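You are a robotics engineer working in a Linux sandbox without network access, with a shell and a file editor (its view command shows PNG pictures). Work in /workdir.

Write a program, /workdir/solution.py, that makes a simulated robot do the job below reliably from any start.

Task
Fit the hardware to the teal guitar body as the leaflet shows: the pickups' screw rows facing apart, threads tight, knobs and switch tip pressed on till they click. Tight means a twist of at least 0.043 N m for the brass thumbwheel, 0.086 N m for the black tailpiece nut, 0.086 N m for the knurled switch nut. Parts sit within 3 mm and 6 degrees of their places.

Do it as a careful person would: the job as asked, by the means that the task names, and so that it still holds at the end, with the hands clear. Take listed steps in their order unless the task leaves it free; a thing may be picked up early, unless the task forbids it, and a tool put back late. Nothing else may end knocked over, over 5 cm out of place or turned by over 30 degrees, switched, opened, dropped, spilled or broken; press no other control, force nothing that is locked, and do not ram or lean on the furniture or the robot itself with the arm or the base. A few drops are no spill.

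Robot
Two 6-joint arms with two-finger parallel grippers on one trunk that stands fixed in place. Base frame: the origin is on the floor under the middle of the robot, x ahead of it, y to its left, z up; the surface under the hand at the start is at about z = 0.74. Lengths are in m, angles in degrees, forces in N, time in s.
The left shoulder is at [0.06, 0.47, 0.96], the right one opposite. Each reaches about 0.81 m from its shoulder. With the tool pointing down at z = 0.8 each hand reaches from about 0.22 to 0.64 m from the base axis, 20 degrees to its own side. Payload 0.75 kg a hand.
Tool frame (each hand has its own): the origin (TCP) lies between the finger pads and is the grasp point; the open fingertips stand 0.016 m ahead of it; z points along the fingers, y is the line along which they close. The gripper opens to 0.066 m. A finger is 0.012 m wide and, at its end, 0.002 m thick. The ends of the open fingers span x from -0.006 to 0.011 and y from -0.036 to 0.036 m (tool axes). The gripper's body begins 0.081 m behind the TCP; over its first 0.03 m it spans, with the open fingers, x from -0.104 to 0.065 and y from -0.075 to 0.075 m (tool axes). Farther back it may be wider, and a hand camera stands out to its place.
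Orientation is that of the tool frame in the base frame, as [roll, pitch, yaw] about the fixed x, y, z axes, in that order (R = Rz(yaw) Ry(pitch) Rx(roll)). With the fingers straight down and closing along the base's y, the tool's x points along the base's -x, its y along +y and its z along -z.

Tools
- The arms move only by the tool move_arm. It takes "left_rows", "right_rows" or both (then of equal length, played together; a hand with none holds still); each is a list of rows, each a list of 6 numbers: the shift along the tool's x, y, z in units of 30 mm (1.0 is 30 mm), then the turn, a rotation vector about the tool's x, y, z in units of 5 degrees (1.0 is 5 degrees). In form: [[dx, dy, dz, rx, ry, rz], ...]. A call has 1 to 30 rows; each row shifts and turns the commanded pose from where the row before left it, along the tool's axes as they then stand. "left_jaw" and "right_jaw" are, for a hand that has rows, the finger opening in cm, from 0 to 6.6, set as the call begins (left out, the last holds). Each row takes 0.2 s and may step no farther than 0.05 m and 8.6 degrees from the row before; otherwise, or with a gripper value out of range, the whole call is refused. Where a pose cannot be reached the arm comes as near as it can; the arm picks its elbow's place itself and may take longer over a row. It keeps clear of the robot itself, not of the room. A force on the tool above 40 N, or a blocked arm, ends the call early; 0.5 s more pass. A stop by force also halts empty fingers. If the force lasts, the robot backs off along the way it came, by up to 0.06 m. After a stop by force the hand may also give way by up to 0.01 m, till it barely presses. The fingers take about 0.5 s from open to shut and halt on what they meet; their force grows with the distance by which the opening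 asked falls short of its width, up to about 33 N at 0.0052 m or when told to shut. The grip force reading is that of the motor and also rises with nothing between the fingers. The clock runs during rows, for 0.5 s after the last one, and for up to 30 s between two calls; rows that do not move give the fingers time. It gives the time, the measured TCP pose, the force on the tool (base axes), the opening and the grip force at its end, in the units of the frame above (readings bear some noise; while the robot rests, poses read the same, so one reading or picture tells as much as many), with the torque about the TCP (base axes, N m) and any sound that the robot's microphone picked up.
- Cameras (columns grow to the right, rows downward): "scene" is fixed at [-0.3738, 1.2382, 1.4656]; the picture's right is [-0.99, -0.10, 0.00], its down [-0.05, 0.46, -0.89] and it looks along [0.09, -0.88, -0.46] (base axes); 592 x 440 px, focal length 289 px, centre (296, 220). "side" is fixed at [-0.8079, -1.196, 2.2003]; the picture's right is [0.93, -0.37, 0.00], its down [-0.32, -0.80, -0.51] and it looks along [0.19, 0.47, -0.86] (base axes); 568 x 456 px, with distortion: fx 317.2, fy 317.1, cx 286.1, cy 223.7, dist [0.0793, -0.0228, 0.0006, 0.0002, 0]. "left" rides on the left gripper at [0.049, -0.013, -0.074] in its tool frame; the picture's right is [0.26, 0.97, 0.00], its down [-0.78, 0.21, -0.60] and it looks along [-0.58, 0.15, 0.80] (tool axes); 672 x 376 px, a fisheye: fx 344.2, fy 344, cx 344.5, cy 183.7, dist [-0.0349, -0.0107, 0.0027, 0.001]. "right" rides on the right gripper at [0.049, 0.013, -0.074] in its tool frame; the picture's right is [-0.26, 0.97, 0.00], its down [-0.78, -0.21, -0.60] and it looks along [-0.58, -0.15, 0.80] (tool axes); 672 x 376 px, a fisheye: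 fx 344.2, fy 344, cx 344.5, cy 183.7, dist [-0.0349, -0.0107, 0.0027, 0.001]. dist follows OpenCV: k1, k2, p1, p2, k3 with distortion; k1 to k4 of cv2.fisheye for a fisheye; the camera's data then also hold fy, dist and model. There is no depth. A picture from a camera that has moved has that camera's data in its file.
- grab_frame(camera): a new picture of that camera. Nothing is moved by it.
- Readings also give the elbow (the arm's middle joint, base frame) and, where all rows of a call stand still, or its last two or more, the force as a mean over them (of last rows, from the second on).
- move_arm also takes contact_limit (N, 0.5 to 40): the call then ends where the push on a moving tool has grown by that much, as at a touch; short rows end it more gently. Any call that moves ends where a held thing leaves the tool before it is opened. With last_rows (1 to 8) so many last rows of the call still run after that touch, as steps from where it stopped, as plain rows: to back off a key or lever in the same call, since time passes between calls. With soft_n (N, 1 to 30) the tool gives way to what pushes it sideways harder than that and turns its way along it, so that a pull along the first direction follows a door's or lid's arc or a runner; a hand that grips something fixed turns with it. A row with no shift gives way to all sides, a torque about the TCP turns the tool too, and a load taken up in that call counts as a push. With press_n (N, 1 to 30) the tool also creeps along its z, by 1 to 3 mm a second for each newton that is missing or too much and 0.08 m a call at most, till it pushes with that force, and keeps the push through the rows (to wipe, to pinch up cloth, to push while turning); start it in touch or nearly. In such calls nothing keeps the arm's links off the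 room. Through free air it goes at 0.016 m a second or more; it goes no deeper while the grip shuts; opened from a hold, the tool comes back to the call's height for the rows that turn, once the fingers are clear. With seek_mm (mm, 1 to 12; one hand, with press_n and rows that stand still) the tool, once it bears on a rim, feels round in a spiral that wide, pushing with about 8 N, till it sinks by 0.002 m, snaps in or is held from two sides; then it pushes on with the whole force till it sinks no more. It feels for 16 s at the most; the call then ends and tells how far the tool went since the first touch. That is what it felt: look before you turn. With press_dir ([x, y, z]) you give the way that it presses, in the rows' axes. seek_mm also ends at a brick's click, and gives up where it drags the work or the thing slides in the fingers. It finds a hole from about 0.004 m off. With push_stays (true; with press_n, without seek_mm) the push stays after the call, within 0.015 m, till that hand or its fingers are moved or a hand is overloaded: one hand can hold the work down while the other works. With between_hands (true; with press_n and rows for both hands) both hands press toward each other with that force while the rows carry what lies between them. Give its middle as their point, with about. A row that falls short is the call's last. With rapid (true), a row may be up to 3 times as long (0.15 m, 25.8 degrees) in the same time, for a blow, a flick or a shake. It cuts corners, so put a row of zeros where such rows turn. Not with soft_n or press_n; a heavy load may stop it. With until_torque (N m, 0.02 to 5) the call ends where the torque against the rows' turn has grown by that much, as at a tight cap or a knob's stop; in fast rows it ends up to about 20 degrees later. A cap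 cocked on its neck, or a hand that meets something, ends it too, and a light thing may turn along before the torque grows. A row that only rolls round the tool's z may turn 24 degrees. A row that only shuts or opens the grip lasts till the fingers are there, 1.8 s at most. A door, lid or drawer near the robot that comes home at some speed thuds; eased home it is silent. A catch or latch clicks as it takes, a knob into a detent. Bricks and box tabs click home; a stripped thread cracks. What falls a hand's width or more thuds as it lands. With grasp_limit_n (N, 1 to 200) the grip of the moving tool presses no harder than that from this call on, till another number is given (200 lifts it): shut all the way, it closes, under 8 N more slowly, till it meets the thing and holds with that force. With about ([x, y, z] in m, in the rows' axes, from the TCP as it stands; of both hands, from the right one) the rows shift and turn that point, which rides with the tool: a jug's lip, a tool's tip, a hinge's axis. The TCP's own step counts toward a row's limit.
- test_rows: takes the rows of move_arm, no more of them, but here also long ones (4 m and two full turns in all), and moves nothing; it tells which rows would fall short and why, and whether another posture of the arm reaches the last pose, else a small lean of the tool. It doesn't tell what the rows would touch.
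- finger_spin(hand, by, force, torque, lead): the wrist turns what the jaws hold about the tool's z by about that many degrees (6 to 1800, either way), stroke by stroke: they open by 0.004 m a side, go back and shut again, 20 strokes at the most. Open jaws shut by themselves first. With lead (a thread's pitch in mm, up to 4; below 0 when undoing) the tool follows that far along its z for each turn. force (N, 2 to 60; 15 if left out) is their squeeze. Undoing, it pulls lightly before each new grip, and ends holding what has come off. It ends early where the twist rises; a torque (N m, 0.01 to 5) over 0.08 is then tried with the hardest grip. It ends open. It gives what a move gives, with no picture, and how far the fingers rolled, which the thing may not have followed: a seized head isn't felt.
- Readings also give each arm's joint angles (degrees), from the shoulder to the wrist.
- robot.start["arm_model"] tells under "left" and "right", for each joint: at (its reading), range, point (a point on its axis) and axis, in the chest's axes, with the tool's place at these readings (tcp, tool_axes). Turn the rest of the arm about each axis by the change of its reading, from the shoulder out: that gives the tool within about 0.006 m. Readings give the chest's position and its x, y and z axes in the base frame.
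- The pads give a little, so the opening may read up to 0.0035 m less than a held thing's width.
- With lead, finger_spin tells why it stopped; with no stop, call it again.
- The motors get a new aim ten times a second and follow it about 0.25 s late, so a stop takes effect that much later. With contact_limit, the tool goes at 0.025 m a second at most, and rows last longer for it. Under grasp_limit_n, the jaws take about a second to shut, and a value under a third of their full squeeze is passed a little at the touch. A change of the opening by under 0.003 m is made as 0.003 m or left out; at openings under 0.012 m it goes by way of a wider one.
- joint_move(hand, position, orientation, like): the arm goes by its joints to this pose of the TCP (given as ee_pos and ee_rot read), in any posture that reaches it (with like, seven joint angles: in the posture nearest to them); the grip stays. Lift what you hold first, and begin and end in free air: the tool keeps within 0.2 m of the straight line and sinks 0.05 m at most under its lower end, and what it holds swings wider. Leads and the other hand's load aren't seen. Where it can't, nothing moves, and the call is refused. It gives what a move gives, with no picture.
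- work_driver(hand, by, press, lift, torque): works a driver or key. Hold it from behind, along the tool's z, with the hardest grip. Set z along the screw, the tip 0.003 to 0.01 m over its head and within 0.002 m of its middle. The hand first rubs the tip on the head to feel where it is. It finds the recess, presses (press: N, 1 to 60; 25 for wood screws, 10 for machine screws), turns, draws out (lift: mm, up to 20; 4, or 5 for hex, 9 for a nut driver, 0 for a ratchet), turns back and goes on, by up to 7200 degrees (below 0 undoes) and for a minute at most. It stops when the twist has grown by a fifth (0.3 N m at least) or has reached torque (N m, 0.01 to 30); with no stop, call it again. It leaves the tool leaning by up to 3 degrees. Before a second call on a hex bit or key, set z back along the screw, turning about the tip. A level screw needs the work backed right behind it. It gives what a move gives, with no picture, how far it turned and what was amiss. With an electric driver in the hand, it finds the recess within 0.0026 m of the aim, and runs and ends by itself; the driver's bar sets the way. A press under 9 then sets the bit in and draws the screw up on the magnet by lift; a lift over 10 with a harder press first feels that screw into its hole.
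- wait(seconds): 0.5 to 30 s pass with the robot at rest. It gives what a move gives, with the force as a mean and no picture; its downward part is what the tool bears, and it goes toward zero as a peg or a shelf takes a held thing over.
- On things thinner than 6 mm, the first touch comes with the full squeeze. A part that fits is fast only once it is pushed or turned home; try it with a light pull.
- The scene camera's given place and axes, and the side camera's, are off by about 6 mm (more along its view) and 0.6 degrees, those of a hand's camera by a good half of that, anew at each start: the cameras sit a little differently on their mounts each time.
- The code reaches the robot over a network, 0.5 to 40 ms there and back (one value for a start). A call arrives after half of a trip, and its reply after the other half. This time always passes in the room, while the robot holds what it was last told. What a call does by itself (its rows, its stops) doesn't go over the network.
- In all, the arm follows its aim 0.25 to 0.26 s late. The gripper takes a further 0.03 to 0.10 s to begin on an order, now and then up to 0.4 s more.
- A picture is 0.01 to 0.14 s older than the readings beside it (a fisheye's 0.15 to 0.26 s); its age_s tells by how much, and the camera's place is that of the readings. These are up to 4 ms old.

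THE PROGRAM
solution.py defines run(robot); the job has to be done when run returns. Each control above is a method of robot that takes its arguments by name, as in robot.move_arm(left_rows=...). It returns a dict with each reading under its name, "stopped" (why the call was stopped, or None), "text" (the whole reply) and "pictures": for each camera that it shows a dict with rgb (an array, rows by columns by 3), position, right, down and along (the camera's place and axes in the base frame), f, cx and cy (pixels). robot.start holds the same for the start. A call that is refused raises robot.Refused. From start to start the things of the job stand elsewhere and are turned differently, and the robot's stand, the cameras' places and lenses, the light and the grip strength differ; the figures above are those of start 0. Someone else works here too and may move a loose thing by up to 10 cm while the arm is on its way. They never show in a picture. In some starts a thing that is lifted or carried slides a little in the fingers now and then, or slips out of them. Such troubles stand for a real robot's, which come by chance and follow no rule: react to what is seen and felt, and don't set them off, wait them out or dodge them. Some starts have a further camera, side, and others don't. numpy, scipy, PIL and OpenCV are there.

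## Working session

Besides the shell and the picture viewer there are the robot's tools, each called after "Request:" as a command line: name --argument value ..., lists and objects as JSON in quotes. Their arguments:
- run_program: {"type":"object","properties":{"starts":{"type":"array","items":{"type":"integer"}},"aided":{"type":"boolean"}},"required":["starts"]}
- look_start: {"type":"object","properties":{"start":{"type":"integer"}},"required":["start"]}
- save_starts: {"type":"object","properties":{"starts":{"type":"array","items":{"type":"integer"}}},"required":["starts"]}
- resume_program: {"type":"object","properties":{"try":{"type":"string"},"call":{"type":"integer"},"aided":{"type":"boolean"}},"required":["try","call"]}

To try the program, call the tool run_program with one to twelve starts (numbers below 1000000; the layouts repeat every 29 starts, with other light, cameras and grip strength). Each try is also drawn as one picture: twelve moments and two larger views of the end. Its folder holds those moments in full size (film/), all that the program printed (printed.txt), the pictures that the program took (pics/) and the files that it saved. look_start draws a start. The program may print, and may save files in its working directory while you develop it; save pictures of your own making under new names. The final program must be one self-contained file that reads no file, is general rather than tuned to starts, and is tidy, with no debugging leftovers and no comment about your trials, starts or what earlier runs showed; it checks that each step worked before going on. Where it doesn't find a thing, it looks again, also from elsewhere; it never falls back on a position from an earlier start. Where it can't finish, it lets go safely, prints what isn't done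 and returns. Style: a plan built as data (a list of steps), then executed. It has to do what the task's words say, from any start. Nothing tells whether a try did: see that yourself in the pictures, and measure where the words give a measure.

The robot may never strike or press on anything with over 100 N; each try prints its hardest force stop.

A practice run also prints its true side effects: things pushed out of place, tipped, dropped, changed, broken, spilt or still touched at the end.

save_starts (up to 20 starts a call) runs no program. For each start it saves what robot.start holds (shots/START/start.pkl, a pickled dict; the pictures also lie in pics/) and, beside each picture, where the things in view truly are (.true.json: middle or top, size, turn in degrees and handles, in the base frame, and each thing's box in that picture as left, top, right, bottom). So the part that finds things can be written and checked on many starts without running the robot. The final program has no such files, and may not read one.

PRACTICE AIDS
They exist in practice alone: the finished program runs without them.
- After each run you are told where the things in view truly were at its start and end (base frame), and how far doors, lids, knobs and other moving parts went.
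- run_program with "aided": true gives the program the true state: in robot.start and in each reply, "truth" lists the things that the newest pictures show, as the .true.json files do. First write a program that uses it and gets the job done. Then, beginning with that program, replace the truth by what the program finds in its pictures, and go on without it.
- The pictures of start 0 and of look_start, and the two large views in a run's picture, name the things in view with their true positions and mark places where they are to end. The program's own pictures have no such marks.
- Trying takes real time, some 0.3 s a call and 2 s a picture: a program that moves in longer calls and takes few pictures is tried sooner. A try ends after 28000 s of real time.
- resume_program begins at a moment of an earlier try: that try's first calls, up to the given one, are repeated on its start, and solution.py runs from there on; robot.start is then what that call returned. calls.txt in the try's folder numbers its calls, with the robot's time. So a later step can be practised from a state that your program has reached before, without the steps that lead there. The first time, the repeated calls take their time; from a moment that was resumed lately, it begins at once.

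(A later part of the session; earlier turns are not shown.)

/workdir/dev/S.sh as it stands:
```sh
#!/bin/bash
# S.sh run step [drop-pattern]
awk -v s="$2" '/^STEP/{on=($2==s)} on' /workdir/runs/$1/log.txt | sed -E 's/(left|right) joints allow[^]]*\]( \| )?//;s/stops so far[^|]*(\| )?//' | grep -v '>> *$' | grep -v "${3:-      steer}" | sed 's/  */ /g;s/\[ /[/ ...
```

```bash
cd /workdir; for n in 58 61 65 69 77 84; do echo == $n; sed -n '/saved stock/,$p' runs/025_start$n/log.txt | grep -E "^(STEP|TROUBLE|FAILED|END)|turned|pulled| in \[|seek" | sed 's/  */ /g;s/\[ /[/g;s/; the commanded.*//' | cut -c1-130 | head -60; done
```

```text
== 58
STEP 7 tailpiece t115
 in [-0.06 -0.07 12.39 -0.31 0.4 0.1 ] t166 #85 gap 17.3 ff 34 F [6. -5. 4.] 
STEP 8 tailpiece nut 1 t174
 in [0.33 0.29 5.17 0.21 -0.09 -0.11] t227 #129 gap 16.6 ff 33 F [13. -12. 4.] 
 turned 0 [0.37 0.29 5.28 0.21 -0.19 -0.11] t228 #130 gap 16.6 ff 33 F [13. -11. 2.] 
 pulled [0.45 6.36 23.73 2.21 -0.17 -0.12] t229 #131 gap 16.6 ff 33 F [-2. 1. -6.] 
 in [0.14 0.2 5.87 -0.71 0.11 -0.44] t239 #141 gap 16.6 ff 33 F [12. -10. 4.] 
 turned 21 [0.21 -0.02 5.74 -0.76 0.16 -21.35] t241 #143 gap 16.3 ff 33 F [10. -9. -7.] 
 pulled [0.63 0.3 7.65 -0.76 0.05 -21.76] t243 #144 gap 16.6 ff 34 F [-10. 7. -19.] 
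STEP 9 tailpiece nut 2 t386
 in [0.2 0.44 5.12 -0.64 -0.05 0.27] t436 #233 gap 17.0 ff 34 F [-6. 7. 3.] 
 turned 7 [0.2 0.61 5.01 -0.64 0.14 -6.53] t438 #235 gap 17.0 ff 33 F [2. -3. 8.] 
 pulled [-0.74 1.03 5.78 -0.62 0.33 -6.93] t439 #236 gap 17.0 ff 33 F [2. -2. -16.] 
STEP 17 switch plate t577
 in [-0.19 -0.04 7.06 -0.44 -0.04 -0.08] t614 #322 gap 30.1 ff 33 F [-20. -14. 0.] 
STEP 18 switch nut t619
 in [-0.28 -1.17 5.83 -0.14 0.09 0.27] t646 #347 gap 16.6 ff 33 F [8. 6. 7.] 
 turned 7 [-0.56 -1.06 5.98 -0.21 0.13 -6.64] t648 #349 gap 16.6 ff 32 F [-20. -16. -6.] 
 pulled [-0.49 0.27 7.1 0.09 0.01 -6.66] t649 #350 gap 16.6 ff 33 F [19. 13. -17.] 
STEP 19 switch tip t772
 in [0.2 -0.1 3.14 0.63 0.1 0.09] t867 #446 gap 10.2 ff 33 F [11. 7. 8.] 
END fails [] t891
== 61
STEP 7 tailpiece t115
 in [-0.15 -0.17 12.66 0.5 -0.43 0.18] t169 #88 gap 17.4 ff 33 F [1. -2. 4.] 
STEP 8 tailpiece nut 1 t178
 in [-0.03 0.44 6.7 -0.99 -0.05 0.14] t228 #129 gap 16.5 ff 33 F [-14. 11. 1.] 
 turned 0 [0.82 0.11 5.21 -0.9 -0.15 0.14] t230 #131 gap 16.5 ff 33 F [10. -8. 2.] 
 pulled [0.89 5.07 17.13 0.2 -0.19 0.13] t231 #132 gap 16.5 ff 33 F [-1. -1. -8.] 
 in [0.29 0.16 5.47 0.2 -0.27 -0.02] t242 #143 gap 16.3 ff 33 F [6. -6. 3.] 
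 turned 21 [0.47 0.71 4.57 0.27 -0.3 -20.52] t244 #145 gap 16.3 ff 33 F [-10. 9. -0.] 
 pulled [0.6 0.52 4.78 0.17 -0.28 -20.43] t246 #146 gap 16.3 ff 33 F [2. -1. -20.] 
STEP 9 tailpiece nut 2 t379
 in [0.08 0.48 5.46 -0.32 0.06 0.1 ] t430 #237 gap 16.8 ff 33 F [11. -8. 6.] 
 turned 7 [0.18 0.38 5.44 -0.25 0.16 -6.7 ] t432 #239 gap 16.8 ff 33 F [-1. 1. 2.] 
 pulled [-1.7 1.43 7.95 -0.34 0.16 -6.92] t434 #240 gap 16.8 ff 33 F [-6. 7. -20.] 
STEP 17 switch plate t626
 in [0.46 0.38 7.21 0.75 -0.08 0.1 ] t654 #341 gap 32.5 ff 33 F [-6. -6. -3.] 
STEP 18 switch nut t660
 in [0.39 -0.16 6.44 0.01 -0.07 -0.6 ] t683 #365 gap 16.6 ff 33 F [-26. -16. 5.] 
 turned 7 [0.25 -0.03 6.46 0.04 -0.07 -6.81] t684 #367 gap 16.6 ff 32 F [2. 0. 1.] 
 pulled [0.16 2.39 9.04 0.54 0.02 -6.29] t686 #368 gap 16.6 ff 33 F [8. 6. -20.] 
STEP 19 switch tip t819
 in [0.28 -0.03 3.14 0.03 -0.25 0.24] t873 #447 gap 10.2 ff 33 F [13. 9. 8.] 
END fails [] t898
== 65
STEP 7 tailpiece t112
 in [-0.2 -0.35 12.5 1.08 -0.58 0.1 ] t181 #98 gap 17.5 ff 33 F [10. -6. 0.] 
STEP 8 tailpiece nut 1 t194
 in [-0.04 -0.19 6.57 -0.06 0.07 0.07] t244 #140 gap 16.8 ff 33 F [4. -3. 5.] 
 turned 7 [0.68 0.43 4.32 0.01 -0.1 -6.63] t247 #143 gap 16.4 ff 33 F [-0. -1. 4.] 
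 pulled [0.69 0.45 4.03 0.01 -0.2 -6.74] t248 #144 gap 16.4 ff 33 F [-0. 0. -18.] 
STEP 9 tailpiece nut 2 t390
 in [-0.05 -0.05 6.42 -0.69 0.24 0.16] t443 #236 gap 16.8 ff 33 F [-11. 7. 3.] 
 turned 14 [0.03 0.2 5.62 -0.31 0.44 -13.52] t445 #238 gap 16.8 ff 32 F [14. -11. -6.] 
 pulled [-0.12 0.38 5.62 -0.29 0.45 -13.82] t446 #239 gap 16.8 ff 32 F [0. 2. -19.] 
STEP 17 switch plate t580
TROUBLE the switch plate is not in the fingers t598 #308 gap 0.0 ff 24 F [9. 3. 4.] 
 in [0.05 -0.07 6.7 -0.98 -0.16 0.37] t648 #346 gap 30.1 ff 33 F [-12. -11. -2.] 
STEP 18 switch nut t654
 in [0.02 1.01 6.74 -0.24 0.22 -0.4 ] t683 #370 gap 16.4 ff 33 F [14. 11. -0.] 
 turned 14 [0.28 -0.25 6.21 -0.56 0.3 -14.41] t686 #373 gap 16.4 ff 33 F [-19. -16. 5.] 
 pulled [-0.45 -1.36 6.66 -1.09 0.2 -14.22] t687 #374 gap 16.4 ff 33 F [-5. -5. -14.] 
TROUBLE the switch nut is not on its thread t919 #517 gap 1.8 ff 33 F [14. 10. 2.] 
TROUBLE the switch nut is not on its thread t964 #546 gap 5.9 ff 33 F [-18. -12. 1.] 
TROUBLE the switch nut is not on its thread t992 #565 gap 6.3 ff 33 F [3. 3. 8.] 
TROUBLE the switch nut is not on its thread t1027 #589 gap 6.3 ff 33 F [7. 7. 3.] 
TROUBLE the switch nut is not on its thread t1096 #634 gap 5.9 ff 32 F [14. 8. 6.] 
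TROUBLE the switch nut is not on its thread t1123 #654 gap 6.3 ff 33 F [9. 5. 10.] 
TROUBLE the switch nut is not on its thread t1152 #676 gap 6.3 ff 33 F [-15. -10. 4.] 
TROUBLE the switch nut is not on its thread t1208 #711 gap 6.3 ff 33 F [12. 6. 5.] 
STEP 19 switch tip t1253
 in [0.72 -1.18 4.41 0.07 0.32 -0.23] t1342 #795 gap 10.5 ff 33 F [14. 12. 2.] 
TROUBLE the switch tip did not click t1369 #814 gap 0.0 ff 0 F [14. 10. -6.] 
 in [0.07 -1.31 3.23 0.02 0.33 0.56] t1488 #875 gap 10.1 ff 33 F [12. 10. 8.] 
END fails [] t1514
== 69
STEP 7 tailpiece t117
 in [0.39 -0.05 13. 0.1 -0.05 0.13] t202 #107 gap 17.5 ff 32 F [4. -4. 4.] 
STEP 8 tailpiece nut 1 t211
 in [0.6 0.62 6.21 -0.69 -0.09 -0.11] t264 #152 gap 16.3 ff 33 F [10. -7. 2.] 
 turned 14 [1.05 0.42 4.89 -0.68 -0.24 -13.64] t266 #154 gap 16.3 ff 33 F [-14. 8. 1.] 
 pulled [0.94 -0.24 4.47 -0.91 -0.36 -13.86] t267 #155 gap 16.3 ff 33 F [-10. 5. -20.] 
STEP 9 tailpiece nut 2 t422
TROUBLE the tailpiece nut is not where it was t430 #227 gap 66.0 ff 0 F [4. 1. 5.] 
 in [0.21 0.28 5.36 -0.13 -0.06 0.22] t485 #264 gap 16.6 ff 33 F [-4. 3. 4.] 
 turned 0 [0.15 0.36 5.36 -0.13 -0.06 0.22] t487 #265 gap 16.6 ff 33 F [-4. 3. 5.] 
 pulled [0.31 7.59 23.07 1.9 0.04 0.19] t488 #266 gap 16.6 ff 33 F [0. -0. -7.] 
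 in [0.07 0.42 6.46 -0.78 0.01 0.2 ] t494 #271 gap 16.6 ff 33 F [-14. 9. 4.] 
 turned 21 [0.2 0.39 5.77 -0.66 0.33 -20.76] t496 #273 gap 16.6 ff 33 F [12. -8. -5.] 
 pulled [-0.08 0.75 5.9 -0.56 0.23 -21.26] t497 #274 gap 16.3 ff 33 F [-3. 1. -20.] 
STEP 17 switch plate t638
 in [-0.14 -2.48 9.63 -2.56 0.85 0.41] t672 #354 gap 30.4 ff 34 F [18. 13. 3.] 
 seek [0.48 0.61 3.61 -3.5 0.79 0.08] t683 #357 gap 30.4 ff 33 F [-16. -11. -0.] 
STEP 18 switch nut t692
 in [0.36 -0.62 5.05 0.11 -0.2 0.33] t736 #393 gap 16.8 ff 33 F [12. 7. 10.] 
 turned 0 [0.35 -0.61 5.04 0.11 -0.19 0.34] t737 #394 gap 16.8 ff 33 F [11. 6. 8.] 
 pulled [0.59 2.99 12.58 1.31 -0.28 0.42] t739 #395 gap 16.8 ff 33 F [19. 13. -17.] 
 in [-0.14 1.01 6.7 -0.55 -0.1 0.05] t747 #402 gap 16.8 ff 33 F [11. 9. 2.] 
 turned 21 [-0.08 -0.29 5.59 -0.58 0.17 -20.61] t752 #407 gap 16.8 ff 33 F [-16. -15. 4.] 
 pulled [0.42 -0.25 6.42 -0.62 -0. -20.52] t754 #408 gap 16.8 ff 33 F [12. 10. -13.] 
TROUBLE the fingers did not get around the switch nut t871 #481 gap 26.9 ff 0 F [-6. -5. 1.] 
TROUBLE the switch nut is not on its thread t1016 #559 gap 11.5 ff 33 F [9. 3. 8.] 
TROUBLE the switch nut is not on its thread t1068 #595 gap 6.2 ff 33 F [10. 7. 6.] 
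TROUBLE the switch nut is not on its thread t1099 #616 gap 6.2 ff 32 F [1. 1. 5.] 
TROUBLE the switch nut is not on its thread t1172 #663 gap 6.4 ff 33 F [-5. -5. 4.] 
TROUBLE the switch nut is not on its thread t1216 #692 gap 6.0 ff 33 F [10. 6. 6.] 
STEP 19 switch tip t1262
 in [-0.07 -0.83 3.36 -0.6 0.12 -0.4 ] t1347 #769 gap 10.3 ff 33 F [15. 8. 7.] 
TROUBLE the switch tip did not click t1375 #789 gap 0.0 ff 0 F [-5. -3. -6.] 
 in [-0. -0.63 4.3 -0.41 -0.07 -0.16] t1497 #851 gap 10.1 ff 34 F [6. 4. 7.] 
TROUBLE the switch tip did not click t1531 #875 gap 0.0 ff 0 F [-1. -2. -7.] 
 in [0.25 -2.29 5.61 0.13 -0.05 0.15] t1621 #923 gap 10.3 ff 33 F [12. 8. 7.] 
 seek [0.17 -2.06 2.09 -0.05 -0.18 0.65] t1631 #926 gap 10.3 ff 33 F [-13. -7. 0.] 
TROUBLE the switch tip did not click t1667 #952 gap 3.7 ff 20 F [-15. -11. -16.] 
 in [0.32 0.15 2.98 -0.1 -0.17 -0.19] t1789 #1010 gap 10.6 ff 33 F [19. 10. 7.] 
END fails [] t1828
== 77
STEP 7 tailpiece t116
 in [-0.04 -0.26 12.4 0.26 -0.05 -0.01] t170 #93 gap 17.5 ff 26 F [5. -5. 3.] 
STEP 8 tailpiece nut 1 t176
 in [-0.62 -0.39 6.09 -0.94 -0.06 -0.21] t225 #132 gap 17.2 ff 26 F [-16. 13. 2.] 
 turned 7 [-0.57 -0.22 6.1 -0.95 0.07 -6.59] t226 #134 gap 16.8 ff 26 F [-19. 15. 1.] 
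 pulled [-0.86 3.72 9.08 -0.15 0.09 -6.6 ] t228 #135 gap 16.8 ff 26 F [20. -16. -17.] 
TROUBLE the fingers did not get around the tailpiece nut t255 #150 gap 26.1 ff 0 F [7. -7. -2.] 
STEP 9 tailpiece nut 2 t515
 in [0.03 1. 6.92 -0.84 0.19 0.15] t568 #345 gap 16.8 ff 26 F [-16. 14. 3.] 
 turned 14 [0.05 0.73 6.42 -0.29 0.34 -14.14] t571 #348 gap 16.8 ff 26 F [23. -22. -7.] 
 pulled [-0.58 0.65 11.28 -0.59 0.35 -14.44] t573 #349 gap 16.8 ff 26 F [-4. 3. -15.] 
TROUBLE the left arm was stopped on its way: stopped in row 3 (left hand): the held thing left the tool
STEP 17 switch plate t727
 in [1.56 -1.37 9.75 -0.3 0.18 0.5 ] t786 #452 gap 32.8 ff 26 F [12. 13. 7.] 
 seek [-0.77 -1.94 6.06 -0.08 -0.44 1.79] t804 #455 gap 32.8 ff 26 F [3. 12. 12.] 
 in [-0.35 -0.65 6.87 -0.1 -0. 0.43] t819 #468 gap 32.8 ff 26 F [3. 2. 3.] 
 in [0.17 -0.28 6.4 0.34 -0.06 -0.15] t835 #482 gap 32.8 ff 25 F [-18. -12. 5.] 
TROUBLE the switch plate would not go into its place t838 #485 gap 32.8 ff 26 F [-1. 4. 16.] 
 in [0.18 -0.76 6.02 -0.03 -0.13 -0.49] t916 #540 gap 32.8 ff 26 F [-13. -9. 3.] 
STEP 18 switch nut t924
 in [-0.07 1.12 8.7 -0.94 0.14 0.54] t984 #587 gap 16.8 ff 26 F [11. 5. 4.] 
 seek [0.08 2.98 3.62 0.65 0.15 0.35] t1002 #590 gap 16.8 ff 26 F [-15. -8. 11.] 
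 in [0.45 1.15 6.63 0. 0.04 0.04] t1012 #598 gap 16.8 ff 26 F [17. 10. 6.] 
 turned 14 [0.81 1.12 6.68 -0.21 0.03 -14.04] t1017 #603 gap 16.8 ff 26 F [-22. -16. -1.] 
 pulled [0.29 2.3 9.08 -0.13 0.01 -14.21] t1019 #604 gap 16.8 ff 26 F [18. 11. -14.] 
STEP 19 switch tip t1161
 in [0.59 -0.24 3.83 -0.25 -0.08 -0.28] t1259 #718 gap 10.5 ff 26 F [18. 12. 8.] 
END fails [] t1283
== 84
STEP 7 tailpiece t115
TROUBLE the tailpiece is not where it was t150 #75 gap 66.1 ff 0 F [-10. 2. 7.] 
FAILED 7 a tailpiece is nowhere to be seen
STEP 8 tailpiece nut 1 t392
 in [0.31 -0.08 5.81 -0.65 -0.08 0.13] t457 #237 gap 16.8 ff 26 F [-13. 6. 3.] 
 turned 14 [0.22 0.03 5.33 -0.53 0.03 -14.26] t459 #239 gap 16.8 ff 26 F [-1. 1. 7.] 
 pulled [0.36 1.2 4.89 -0.32 0.1 -14.27] t460 #240 gap 16.5 ff 26 F [10. -5. -17.] 
TROUBLE the tailpiece nut is not on its thread t557 #276 gap 0.0 ff 20 F [-6. 4. -0.] 
TROUBLE the tailpiece nut is not on its thread t600 #299 gap 0.0 ff 20 F [-6. 3. -1.] 
TROUBLE the tailpiece nut is not on its thread t642 #324 gap 0.0 ff 20 F [-6. 3. -1.] 
TROUBLE the tailpiece nut is not on its thread t683 #349 gap 0.0 ff 20 F [-7. 4. -1.] 
TROUBLE the tailpiece nut is not on its thread t724 #373 gap 0.0 ff 20 F [-6. 3. -1.] 
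TROUBLE the tailpiece nut is not on its thread t764 #396 gap 0.0 ff 20 F [-6. 3. -0.] 
TROUBLE the tailpiece nut is not on its thread t804 #419 gap 0.0 ff 20 F [-5. 4. -1.] 
TROUBLE the tailpiece nut is not on its thread t844 #443 gap 0.0 ff 20 F [-5. 3. 0.] 
TROUBLE the tailpiece nut is not on its thread t888 #469 gap 0.0 ff 20 F [-6. 3. -1.] 
TROUBLE the tailpiece nut is not on its thread t930 #494 gap 0.0 ff 18 F [-6. 3. -1.] 
FAILED 8 the tailpiece nut could not be fitted
STEP 9 tailpiece nut 2 t935
TROUBLE the tailpiece nut is not on its thread t962 #513 gap 0.0 ff 20 F [-6. 3. -1.] 
 in [-0.02 -0.18 5.87 -0.66 -0.09 -0.15] t1115 #604 gap 16.8 ff 26 F [-11. 7. 5.] 
 turned 0 [-0.03 -0.17 5.86 -0.66 -0.09 -0.15] t1116 #605 gap 16.8 ff 26 F [-11. 7. 6.] 
 pulled [-0.26 7.42 19.99 1.55 -0.07 0.14] t1117 #606 gap 16.8 ff 26 F [4. -3. -6.] 
 in [0.27 -0.02 5.93 0.35 0.05 0.57] t1122 #611 gap 16.8 ff 26 F [2. -1. 7.] 
 turned 21 [0.57 0.13 6.01 0.31 -0.18 -20.4 ] t1125 #613 gap 16.8 ff 26 F [7. -1. 4.] 
 pulled [0.67 0.54 6.1 0.38 -0.28 -20.6 ] t1126 #614 gap 16.8 ff 26 F [-1. 1. -23.] 
TROUBLE the tailpiece nut is not on its thread t1225 #645 gap 0.0 ff 21 F [-2. 1. -0.] 
TROUBLE the tailpiece nut is not on its thread t1265 #669 gap 0.0 ff 21 F [-6. 5. 4.] 
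TROUBLE the tailpiece nut is not on its thread t1306 #694 gap 0.0 ff 20 F [-3. 2. 2.] 
TROUBLE the tailpiece nut is not on its thread t1359 #728 gap 0.0 ff 20 F [1. -0. 2.] 
TROUBLE the tailpiece nut is not on its thread t1399 #752 gap 0.0 ff 20 F [-2. 1. -0.] 
TROUBLE the tailpiece nut is not on its thread t1446 #782 gap 0.0 ff 20 F [-3. 1. -1.] 
TROUBLE the tailpiece nut is not on its thread t1488 #805 gap 0.0 ff 20 F [-3. 1. 2.] 
TROUBLE the tailpiece nut is not on its thread t1528 #826 gap 0.0 ff 21 F [-1. 0. 2.] 
TROUBLE the tailpiece nut is not on its thread t1571 #851 gap 0.0 ff 18 F [-4. 2. 2.] 
FAILED 9 the tailpiece nut could not be fitted
END fails [7, 8, 9] t1578
```

```bash
cd /workdir && dev/S.sh 025_start65 18 | sed -n 1,110p
```

```text
STEP 18 switch nut t654
 leg right last cost 17.4 lean 28 t654 #352 gap 66.1 ff 0 F [7. 6. -5.] 
 inspect p63 switch nut [-1.1 1.6 0.3 0. -0. -0.] 68/53
 at [-0.96 0.45 -0.06 -0.03 0.07 0.02] t664 #356 gap 35.0 ff 0 F [-9. -3. 7.] 
 shut [-1.85 -0.41 0.38 0.22 -0.12 -0.08] t666 #357 gap 17.5 ff 33 F [-6. -2. 6.] 
 in hand p64 switch nut [-0.2 -0.1 -0.3 -0. 0.1 0.] 76/56
 body [0.36 0.18 -0.31 0.02 0.01 0.23] 50 57
 in hand p65 switch nut [0. -0. -0.6 -0. -0.1 0.] 64/56
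 over [0.04 -0.51 10.04 -0.34 0.23 -0.41] t680 #367 gap 17.5 ff 34 F [-17. -13. 0.] 
 in [0.02 1.01 6.74 -0.24 0.22 -0.4] t683 #370 gap 16.4 ff 33 F [14. 11. -0.] 
 down [-0.34 0.74 6.23 -0.24 0.23 -0.4] t684 #371 gap 16.4 ff 33 F [23. 16. -2.] 
 turned 14 [0.28 -0.25 6.21 -0.56 0.3 -14.41] t686 #373 gap 16.4 ff 33 F [-19. -16. 5.] 
 pulled [-0.45 -1.36 6.66 -1.09 0.2 -14.22] t687 #374 gap 16.4 ff 33 F [-5. -5. -14.] 
 strokes -18 21 lean 22 rise 2.5 leeway 2.4
 stroke 53 [2.23 -0.83 0.79] 0.22 t697 #382 gap 16.8 ff 32 F [-10. -9. 3.] 
 stroke 90 [2.32 -0.88 -1.7] 0.12 t701 #384 gap 17.1 ff 33 F [-11. -9. 1.] 
 stroke 128 [1.75 -1.56 2.28] 0.13 t705 #387 gap 16.8 ff 33 F [-8. -7. 4.] 
 stroke 165 [1.27 -2.04 3.69] 0.04 t710 #390 gap 16.4 ff 33 F [10. 5. 5.] 
 stroke 202 [0.16 -2.34 1.86] 0.14 t713 #392 gap 16.8 ff 33 F [-10. -9. -0.] 
 stroke 239 [1.36 -2.32 1.59] 0.17 t716 #394 gap 16.8 ff 33 F [-13. -10. -1.] 
 stroke 277 [0.57 -2.74 2.48] 0.16 t720 #396 gap 16.8 ff 33 F [4. 1. 1.] 
 stroke 315 [0.77 -2.8 -1.01] 0.09 t724 #399 gap 17.1 ff 33 F [17. 11. 5.] 
 stroke 352 [0.86 -2.6 -0.22] 0.11 t728 #401 gap 17.1 ff 32 F [-10. -10. -1.] 
 stroke 389 [0.76 -2.81 -1.62] 0.13 t731 #403 gap 17.1 ff 33 F [4. 2. 2.] 
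 stroke 428 [1.94 -2.63 1.78] 0.15 t735 #406 gap 16.4 ff 33 F [-1. -2. 3.] 
 stroke 466 [0.65 -2.71 -3.44] 0.11 t741 #410 gap 17.1 ff 33 F [-6. -6. -0.] 
 stroke 503 [1.27 -2.83 -0.51] 0.16 t746 #413 gap 16.8 ff 33 F [-12. -11. 4.] 
 stroke 541 [2.12 -2.52 0.18] 0.22 t749 #415 gap 16.8 ff 33 F [2. -1. 4.] 
 stroke 580 [3.64 -2.52 2.12] 0.1 t753 #417 gap 16.4 ff 34 F [-9. -8. 0.] 
 stroke 616 [1.95 -2.6 -0.49] 0.11 t756 #419 gap 16.8 ff 33 F [1. -2. 2.] 
 stroke 653 [1.76 -2.71 -1.29] 0.13 t760 #421 gap 16.8 ff 33 F [-19. -15. -1.] 
 stroke 691 [2.16 -2.81 -0.79] 0.18 t763 #423 gap 16.8 ff 33 F [-10. -8. 1.] 
 stroke 728 [3.12 -2.41 -0.29] 0.08 t767 #425 gap 16.8 ff 33 F [-15. -14. 0.] 
 stroke 766 [2.26 -2.85 -1.22] 0.22 t770 #427 gap 16.8 ff 33 F [8. 4. 5.] 
 stroke 804 [2.83 -2.6 -1.] 0.06 t774 #429 gap 16.8 ff 33 F [-4. -6. -0.] 
 stroke 841 [1.83 -2.72 -1.62] 0.11 t777 #431 gap 16.8 ff 33 F [-0. -2. 2.] 
 stroke 879 [1.68 -3.27 -0.13] 0.13 t781 #434 gap 16.8 ff 33 F [-8. -7. 1.] 
 stroke 879 [5.19 -5.16 4.23] 0.16 t785 #436 gap 11.2 ff 33 F [12. 5. 5.] 
 strokes -18 21 lean 22 rise 0 leeway 2.4
 stroke 916 [1.65 -3.26 -1.33] 0.09 t796 #445 gap 17.1 ff 33 F [1. 0. 2.] 
 stroke 952 [1.56 -3.36 -0.93] 0.11 t799 #447 gap 17.1 ff 33 F [-15. -12. -0.] 
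 stroke 990 [1.25 -3.45 -1.23] 0.22 t803 #449 gap 17.1 ff 33 F [-3. -2. 3.] 
 stroke 1027 [1.75 -3.34 -0.82] 0.06 t806 #451 gap 17.1 ff 32 F [-7. -6. 0.] 
 stroke 1065 [1.56 -3.56 -0.02] 0.08 t810 #453 gap 17.1 ff 33 F [5. 1. 3.] 
 stroke 1102 [3.52 -2.8 -1.37] 0.11 t816 #458 gap 16.8 ff 32 F [9. 5. 3.] 
 stroke 1139 [3.21 -2.7 -0.58] 0.21 t819 #460 gap 16.8 ff 33 F [5. 1. 2.] 
 stroke 1177 [1.97 -3.58 1.48] 0.07 t824 #463 gap 16.8 ff 33 F [-13. -11. 4.] 
 stroke 1214 [3.24 -3.11 1.24] 0.15 t828 #466 gap 16.8 ff 33 F [10. 4. 5.] 
 stroke 1251 [2.25 -3.12 -0.68] 0.04 t831 #468 gap 16.8 ff 33 F [14. 8. 8.] 
 stroke 1288 [1.88 -3.26 -0.59] 0.13 t835 #470 gap 16.8 ff 33 F [-1. -3. 2.] 
 stroke 1326 [2.25 -3.22 -0.88] 0.12 t838 #472 gap 17.1 ff 33 F [-0. -3. 2.] 
 stroke 1363 [3.25 -3.12 0.44] 0.12 t842 #474 gap 16.8 ff 33 F [-7. -8. 2.] 
 stroke 1401 [1.76 -3.48 0.68] 0.1 t849 #479 gap 16.8 ff 33 F [-6. -6. 3.] 
 stroke 1438 [1.95 -3.56 0.09] 0.09 t852 #481 gap 16.8 ff 33 F [-2. -4. 2.] 
 stroke 1475 [1.07 -3.76 -0.01] 0.17 t855 #483 gap 16.8 ff 33 F [-21. -17. -0.] 
 stroke 1512 [2.14 -3.45 -0.11] 0.1 t859 #485 gap 16.8 ff 33 F [-9. -9. 2.] 
 stroke 1549 [1.56 -3.43 -0.89] 0.09 t862 #487 gap 16.8 ff 33 F [14. 7. 3.] 
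 stroke 1587 [1.28 -3.55 -0.61] 0.14 t866 #489 gap 16.8 ff 33 F [-13. -12. 1.] 
 stroke 1624 [1.62 -3.77 0.32] 0.19 t869 #491 gap 16.8 ff 33 F [2. 0. 2.] 
 stroke 1661 [1.75 -3.76 0.18] 0.09 t873 #493 gap 16.8 ff 33 F [11. 5. 6.] 
 stroke 1698 [1.27 -3.54 -0.5] 0.06 t876 #495 gap 16.8 ff 33 F [16. 8. 7.] 
 stroke 1735 [1.58 -3.74 0.11] 0.13 t882 #497 gap 16.4 ff 32 F [0. -1. 4.] 
 #499 >> stopped in row 10 (right hand): the torque grew by the amount asked
 stroke 1760 T [0.58 -2.98 0.07] -0.1 t888 #500 gap 16.8 ff 33 F [-1. -2. -0.] 
 #502 >> stopped in row 11 (right hand): the torque grew by the amount asked
 stroke 1786 T [0.08 -3.35 -0.41] -0.1 t894 #503 gap 16.8 ff 33 F [0. -1. 0.] 
 #506 >> stopped in row 12 (right hand): the torque grew by the amount asked
 stroke 1819 T [3.54 -2.24 1.25] -0.09 t902 #507 gap 16.4 ff 32 F [10. 8. 1.] 
 #510 >> stopped in row 12 (right hand): the torque grew by the amount asked
 stroke 1849 T [1.28 -3.04 0.35] -0.06 t910 #511 gap 16.8 ff 33 F [-1. -0. 0.] 
 #516 >> stopped in row 8 (right hand): the torque grew by the amount asked
 stroke 1849 T [3.65 3.28 5.66] 0.01 t919 #517 gap 1.8 ff 33 F [14. 10. 2.] 
TROUBLE the switch nut is not on its thread t919 #517 gap 1.8 ff 33 F [14. 10. 2.] 
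 body [3.77 -1.25 -0.43 -0.07 0.1 -0.73] 88 89
 body [-0. 0.92 0.33 -0. -0.03 -0.2] 22 22
 relocated p67 switch nut [-0.2 0.3 4.2 -6. 6.6 -0.] 72/108
 strokes -21 24 lean 20 rise 2.5 leeway 2.4
 stroke 0 [0.45 -0.74 2.98] 0.04 t938 #529 gap 6.3 ff 33 F [-21. -16. 0.] 
 strokes -21 24 lean 20 rise 0 leeway 2.4
 #537 >> stopped in row 7 (right hand): the torque grew by the amount asked
 stroke 37 T [2.2 0.44 1.21] -0.14 t950 #538 gap 16.4 ff 33 F [13. 9. 1.] 
 #540 >> stopped in row 7 (right hand): the torque grew by the amount asked
 stroke 76 T [1.63 -0.36 0.51] 0.03 t955 #541 gap 16.8 ff 33 F [9. 6. 1.] 
 #543 >> stopped in row 7 (right hand): the torque grew by the amount asked
 stroke 117 T [0.04 -0.76 -0.31] 0.06 t961 #544 gap 16.4 ff 33 F [12. 9. 2.] 
 stroke 117 [1.05 -0.39 5.62] 0.16 t964 #546 gap 5.9 ff 33 F [-18. -12. 1.] 
TROUBLE the switch nut is not on its thread t964 #546 gap 5.9 ff 33 F [-18. -12. 1.] 
 body [-0.44 0.89 1.26 -0.01 0.08 0.8] 67 68
 body [0.49 0.39 0.92 -0.06 0.19 0.15] 139 148
 relocated p69 switch nut [-1. 1.2 4.2 5.5 10.4 0.2] 66/116
 strokes -18 21 lean 22 rise 2.5 leeway 2.4
 stroke 0 [1.45 -0.7 1.79] 0.12 t982 #557 gap 6.3 ff 33 F [12. 8. 10.] 
 strokes -18 21 lean 22 rise 0 leeway 2.4
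 stroke 0 [3.23 -0.11 4.78] 0.16 t992 #565 gap 6.3 ff 33 F [3. 3. 8.] 
TROUBLE the switch nut is not on its thread t992 #565 gap 6.3 ff 33 F [3. 3. 8.] 
 body [0.25 -0.31 -0.42 -0.02 -0.02 0.11] 67 67
 body [0.25 -0.19 0.82 -0.03 0.16 0.06] 107 111
 relocated p71 switch nut [-0.2 0.5 0.7 7.5 2.5 0.] 113/112
 strokes -18 21 lean 22 rise 2.5 leeway 2.4
 stroke 0 [1.8 -0.2 1.57] 0.16 t1009 #576 gap 6.3 ff 33 F [6. 3. 5.] 
 strokes -18 21 lean 22 rise 0 leeway 2.4
 #585 >> stopped in row 6 (right hand): the torque grew by the amount asked
 stroke 36 T [-0.01 -0.82 -2.19] -0.02 t1022 #586 gap 16.8 ff 33 F [2. 0. 5.] 
 stroke 36 [1.9 -0.68 4.51] 0.19 t1027 #589 gap 6.3 ff 33 F [7. 7. 3.] 
TROUBLE the switch nut is not on its thread t1027 #589 gap 6.3 ff 33 F [7. 7. 3.] 
 body [1.28 -2.32 -1.56 -0.08 -0.12 0.08] 63 63
 body [-1.84 2.81 1.8 -0.04 0.21 -0.12] 103 110
 relocated p73 switch nut [-0.3 -0.6 5.3 -7.4 0.2 0.1] 67/112
 strokes -18 21 lean 22 rise 2.5 leeway 2.4
 stroke 0 [1.03 -0.82 1.65] 0.08 t1049 #605 gap 6.3 ff 33 F [4. 2. 3.] 
```

```bash
cd /workdir && for n in 65 69 77; do echo == $n; grep -n -B1 -A1 "passed its limit" runs/025_start$n/log.txt | sed -E 's/(left|right) joints allow[^]]*\]( \| )?//;s/  */ /g;s/\[ /[/g;s/; the commanded.*//;s/the force on the tool passed its limit//;s/\(the readings.*//' | cut -c1-120 | head -36; done
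```

```text
== 65
577- press 18 [153.44 88.87 36.85] t1364 #810 gap 0.0 ff 24 F [8. 5. 30.] 
578: #811 >> stopped in row 3 (right hand):  at 40 N 
579- press 20 [155.73 84.11 25.04] t1366 #812 gap 0.0 ff 0 F [11. 8. -2.] 
== 69
584- press 14 [153.41 88.77 35.52] t1366 #782 gap 0.0 ff 24 F [2. 2. 26.] 
585: #783 >> stopped in row 3 (right hand):  at 40 N 
586- press 16 [155.66 85.94 25.73] t1368 #784 gap 0.0 ff 0 F [10. 8. -1.] 
587: #785 >> stopped in row 3 (right hand):  at 40 N 
588- press 18 [156.79 84.51 24.08] t1371 #786 gap 0.5 ff 1 F [10. 7. 6.] 
--
656- press 9 [153.14 91.63 37.15] t1515 #863 gap 0.0 ff 25 F [2. 2. 16.] 
657: #864 >> stopped in row 3 (right hand):  at 40 N 
658- press 12 [154.44 92.18 37.67] t1518 #865 gap 0.0 ff 0 F [14. 9. 4.] 
659: #866 >> stopped in row 3 (right hand):  at 40 N 
660- press 14 [154.39 92.55 43.75] t1520 #867 gap 0.0 ff 0 F [-24. -17. -0.] 
661: #868 >> stopped in row 3 (right hand):  at 40 N 
662- press 16 [155.79 90.88 36.85] t1523 #869 gap 0.0 ff 0 F [16. 12. 5.] 
663: #870 >> stopped in row 3 (right hand):  at 40 N 
664- press 18 [156.14 90.79 36.96] t1525 #871 gap 0.0 ff 0 F [-2. -1. 2.] 
665: #872 >> stopped in row 3 (right hand):  at 42 N 
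666- press 20 [158.32 90.1 30.99] t1528 #873 gap 0.0 ff 0 F [-25. -18. 0.] 
--
730- press 12 [151.24 92.15 37.89] t1654 #942 gap 0.0 ff 24 F [14. 10. 28.] 
731: #943 >> stopped in row 3 (right hand):  at 40 N 
732- press 14 [152.74 90.19 32.67] t1656 #944 gap 3.5 ff 20 F [-2. -2. 0.] 
733: #945 >> stopped in row 3 (right hand):  at 40 N 
734- press 16 [153.33 89.25 29.83] t1659 #946 gap 3.7 ff 20 F [-2. -2. 3.] 
735: #947 >> stopped in row 3 (right hand):  at 40 N 
736- press 18 [153.29 89.23 30.02] t1661 #948 gap 3.7 ff 20 F [-31. -22. 0.] 
737: #949 >> stopped in row 3 (right hand):  at 49 N 
738- press 20 [153.3 89.4 29.82] t1664 #950 gap 3.7 ff 21 F [-8. -6. 3.] 
--
802- press 12 [152.98 91.59 50.74] t1808 #1024 gap 0.0 ff 23 F [-20. -14. 20.] 
803: #1025 >> stopped in row 3 (right hand):  at 40 N 
804- press 14 [152.3 92.63 57.47] t1811 #1026 gap 0.0 ff 0 F [-23. -18. -0.] 
805: #1027 >> heard: snap | stopped in row 3 (right hand):  at 40 N 
806- press 16 [152.75 89.66 51.59] t1813 #1028 gap 0.0 ff 0 F [-7. -4. 1.] 
== 77
296- steer [-2.64 0.06 1.7 ]
297: #421 >> stopped in row 2 (right hand):  at 40 N 
298- slide [21.45 0.14 -1.64 0.18 -0.35 0.74] t744 #422 gap 12.5 ff 0 F [6. -0. 1.] 
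299: #423 >> stopped in row 3 (right hand):  at 40 N 
300- slide [21.19 0.16 0.03 0.19 1.07 1. ] t747 #424 gap 12.5 ff 0 F [13. 2. 1.] 
301: #425 >> stopped in row 4 (right hand):  at 40 N 
302- slide [21.21 0.28 2. 0.28 2.69 1.13] t749 #426 gap 12.5 ff 0 F [12. 1. -0.] 
303: #427 >> stopped in row 5 (right hand):  at 40 N 
304- slide [20.94 0.25 2.18 0.37 4.11 1.16] t752 #428 gap 12.5 ff 0 F [16. 0. 2.] 
--
376- steer [-5.18 -0.18 -1.3 ]
377: #509 >> stopped in row 2 (right hand):  at 40 N 
378- slide [22.21 0.04 2.74 0.3 -0.1 0.41] t875 #510 gap 12.1 ff 0 F [14. 0. -1.] 
379: #511 >> stopped in row 3 (right hand):  at 40 N 
380- slide [21.67 0.11 3. 0.39 1.52 0.43] t878 #512 gap 11.7 ff 0 F [19. 2. 3.] 
381: #513 >> stopped in row 4 (right hand):  at 40 N 
382- slide [21.59 0.04 3.36 0.46 3.23 0.44] t880 #514 gap 11.7 ff 0 F [19. 2. 2.] 
383: #515 >> stopped in row 5 (right hand):  at 40 N 
384- slide [21.53 -0.05 4.12 0.54 4.95 0.43] t883 #516 gap 11.7 ff 0 F [14. 1. 3.] 
```

```bash
cd /workdir && dev/S.sh 025_start77 8 | sed -n 10,60p; dev/S.sh 025_start84 7 | head -30
```

```text
 leg left last cost 4.5 lean 12 t181 #115 gap 65.9 ff 0 F [10. -2. -1.] 
 body [0.09 0.09 0.16 0.17 -0.03 0.13] 225 267
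 inspect p42 tailpiece nut [0.5 -0.8 -0.3 0. 0. 0.] 51/51
 at [-0.64 0.01 0.13 0.15 -0. 0.27] t212 #121 gap 33.9 ff 0 F [-13. 18. 0.] 
 shut [-1.28 -0.29 -0.87 0.24 0.09 0.18] t214 #122 gap 16.8 ff 26 F [-12. 18. 1.] 
 in hand p43 tailpiece nut [1. 0.2 0.1 -0. 0. 0.] 36/55
 body [-0.19 -0.15 -0.2 -0. 0.02 0.12] 159 181
 in hand p44 tailpiece nut [1. 0.3 0.2 0. 0. 0.] 46/55
 over [-0.1 -0.11 11.44 -0.64 -0.04 -0.22] t224 #131 gap 16.8 ff 26 F [7. -4. 4.] 
 in [-0.62 -0.39 6.09 -0.94 -0.06 -0.21] t225 #132 gap 17.2 ff 26 F [-16. 13. 2.] 
 down [-0.62 -0.39 6.09 -0.94 -0.06 -0.21] t225 #132 gap 17.2 ff 26 F [-16. 13. 2.] 
 turned 7 [-0.57 -0.22 6.1 -0.95 0.07 -6.59] t226 #134 gap 16.8 ff 26 F [-19. 15. 1.] 
 pulled [-0.86 3.72 9.08 -0.15 0.09 -6.6] t228 #135 gap 16.8 ff 26 F [20. -16. -17.] 
 strokes 156 -156 lean 6 rise 4.5 leeway 1.5
 stroke 318 [-0.83 0.75 -0.8] -0.06 t247 #147 gap 16.4 ff 25 F [-20. 16. 0.] 
TROUBLE the fingers did not get around the tailpiece nut t255 #150 gap 26.1 ff 0 F [7. -7. -2.] 
 body [7.48 4.51 0.66 0.03 0.11 -1.55] 140 191
 strokes 57 -48 lean 10 rise 4.5 leeway 1.5
 #163 >> stopped in row 8 (left hand): the held thing left the tool
 stroke 318 [2.75 0.52 7.92] 0.04 t276 #164 gap 0.0 ff 20 F [18. -12. 3.] 
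 strokes 57 21 lean 10 rise 0 leeway 2.4
 stroke 354 [-1.14 -0.49 0.32] 0.02 t290 #176 gap 16.8 ff 25 F [1. -2. 0.] 
 stroke 389 [0.87 -1.47 2.64] 0.0 t297 #182 gap 16.8 ff 26 F [7. -5. 3.] 
 stroke 424 [0.04 -1.35 1.35] -0.02 t303 #187 gap 16.8 ff 26 F [17. -14. 5.] 
 stroke 459 [-0.74 -1.17 0.55] -0.04 t307 #189 gap 16.8 ff 26 F [18. -15. 4.] 
 stroke 494 [0.46 -1.45 2.71] -0.03 t313 #194 gap 17.2 ff 26 F [18. -14. 5.] 
 stroke 528 [-0.74 -0.78 -0.17] 0.01 t318 #197 gap 17.2 ff 26 F [-15. 11. -0.] 
 stroke 563 [-0.65 -0.96 0.34] 0.05 t321 #199 gap 17.2 ff 26 F [3. -3. 1.] 
 stroke 598 [0.36 -1.08 1.33] -0.05 t325 #201 gap 17.2 ff 26 F [-6. 3. -0.] 
 stroke 633 [0.64 -1.45 0.89] -0.02 t328 #203 gap 16.8 ff 26 F [13. -11. 1.] 
 stroke 668 [-1.55 -0.74 -2.24] -0.03 t332 #205 gap 16.8 ff 26 F [-15. 10. 0.] 
 stroke 704 [0.55 -1.71 1.2] -0.09 t336 #208 gap 16.8 ff 26 F [-18. 14. 0.] 
 stroke 740 [-1.28 -0.78 -1.03] 0.02 t340 #211 gap 16.8 ff 26 F [0. -4. -0.] 
 stroke 774 [-0.25 -1.07 2.64] -0.04 t344 #213 gap 16.8 ff 26 F [14. -13. 0.] 
 stroke 810 [0.07 -1.55 -0.7] 0.03 t348 #216 gap 16.8 ff 26 F [8. -8. 2.] 
 stroke 845 [-1.27 -1.13 0.15] -0.04 t353 #219 gap 16.8 ff 26 F [-5. 2. 0.] 
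 stroke 880 [-0.35 -1.15 1.84] -0.03 t357 #221 gap 16.8 ff 25 F [9. -9. 1.] 
 stroke 915 [-1.14 -0.99 -1.57] -0.03 t361 #224 gap 17.2 ff 26 F [1. -3. 1.] 
 stroke 949 [-2.55 0.13 -3.32] -0.05 t365 #226 gap 17.5 ff 26 F [-2. 1. 0.] 
 stroke 984 [-0.63 -0.55 -1.25] 0.06 t369 #229 gap 17.2 ff 26 F [-1. 1. 0.] 
 stroke 1019 [-0.25 -1.14 2.03] 0.0 t372 #231 gap 16.8 ff 26 F [3. -2. 1.] 
 stroke 1055 [0.14 -1.08 -0.21] 0.06 t376 #234 gap 16.8 ff 26 F [18. -15. 3.] 
 stroke 1089 [-0.97 -0.49 0.44] 0.0 t380 #236 gap 16.8 ff 26 F [-15. 11. -0.] 
 stroke 1125 [-0.25 -1.14 0.61] -0.0 t385 #239 gap 16.8 ff 26 F [-3. 2. 0.] 
 stroke 1160 [0.35 -1.39 1.6] -0.05 t388 #241 gap 16.8 ff 26 F [14. -11. 6.] 
 stroke 1195 [0.67 -1.49 0.86] -0.05 t393 #244 gap 17.2 ff 26 F [-0. -0. 1.] 
 stroke 1230 [-0.44 -1.28 0.8] -0.02 t396 #246 gap 17.2 ff 26 F [-4. 2. 1.] 
 stroke 1265 [-1.05 -0.98 -1.4] -0.03 t400 #248 gap 17.2 ff 26 F [-2. 2. -0.] 
 stroke 1300 [-0.22 -1.35 0.3] -0.03 t404 #250 gap 16.4 ff 26 F [12. -12. 6.] 
 stroke 1335 [0.47 -1.59 1.48] -0.03 t407 #252 gap 16.4 ff 26 F [11. -10. 5.] 
 stroke 1369 [-0.35 -1.41 -0.51] 0.01 t411 #254 gap 16.8 ff 26 F [14. -14. 6.] 
STEP 7 tailpiece t115
 leg left relay cost 17.7 lean 48 t115 #73 gap 66.1 ff 0 F [-25. 6. -2.] 
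 inspect p36 tailpiece [2.9 1.4 -0.6 0. 0. 3.2] 20/86
TROUBLE the tailpiece is not where it was t150 #75 gap 66.1 ff 0 F [-10. 2. 7.] 
 body [0. 0. 0. 0. 0. 0.] 0 0
 spot tailpiece 0.07 0.02 0.02
 body [0. 0. 0. 0. 0. 0.] 0 0
 spot tailpiece 0.05 0.03 0.02 0.01
 body [0. 0. 0. 0. 0. 0.] 0 0
 spot tailpiece 0.06 0.02 0.00
 body [-0.53 0.34 0.17 0.03 0.07 0.06] 169 174
 spot tailpiece 0.09B 0.07 0.07 0.06B 0.06 0.04
 body [0.92 0.81 -1.03 0.02 0.08 -0.13] 112 115
 spot tailpiece 0.11 0.09B 0.07 0.06 0.05 0.05B
 body [-0.91 -1.67 0.83 0.06 0.13 -0.01] 227 229
 spot tailpiece 0.17 0.06 0.06 0.05 0.05 0.04
 body [0.77 0.84 -0.32 0.07 0.06 0.1] 215 218
 spot tailpiece 0.16 0.07 0.05 0.05 0.05 0.05
 spot control panel 0.84 0.14 0.12 0.08 0.06 0.05
 spot pickguard 0.61 0.33 0.20 0.20 0.20 0.19
 spot tailpiece 0.12 0.10 0.07 0.07 0.06 0.05
 spot pickup ring 0.84 0.76 0.13 0.06 0.05 0.05
 spot bridge 0.82 0.18 0.18 0.18 0.15 0.12
 spot pickup 0.73 0.60 0.10 0.09 0.07 0.07
 spot switch plate 0.92 0.20 0.04
 spot output jack 0.56 0.10 0.09 0.08 0.08 0.04
 spot thumbwheel 0.90 0.84 0.21
 spot switch nut 0.81 0.28 0.22 0.12 0.11 0.10
 spot tailpiece nut 0.80 0.61 0.13 0.08 0.07 0.06
 spot switch tip 0.84L 0.37 0.29L 0.18 0.10L 0.09L
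```

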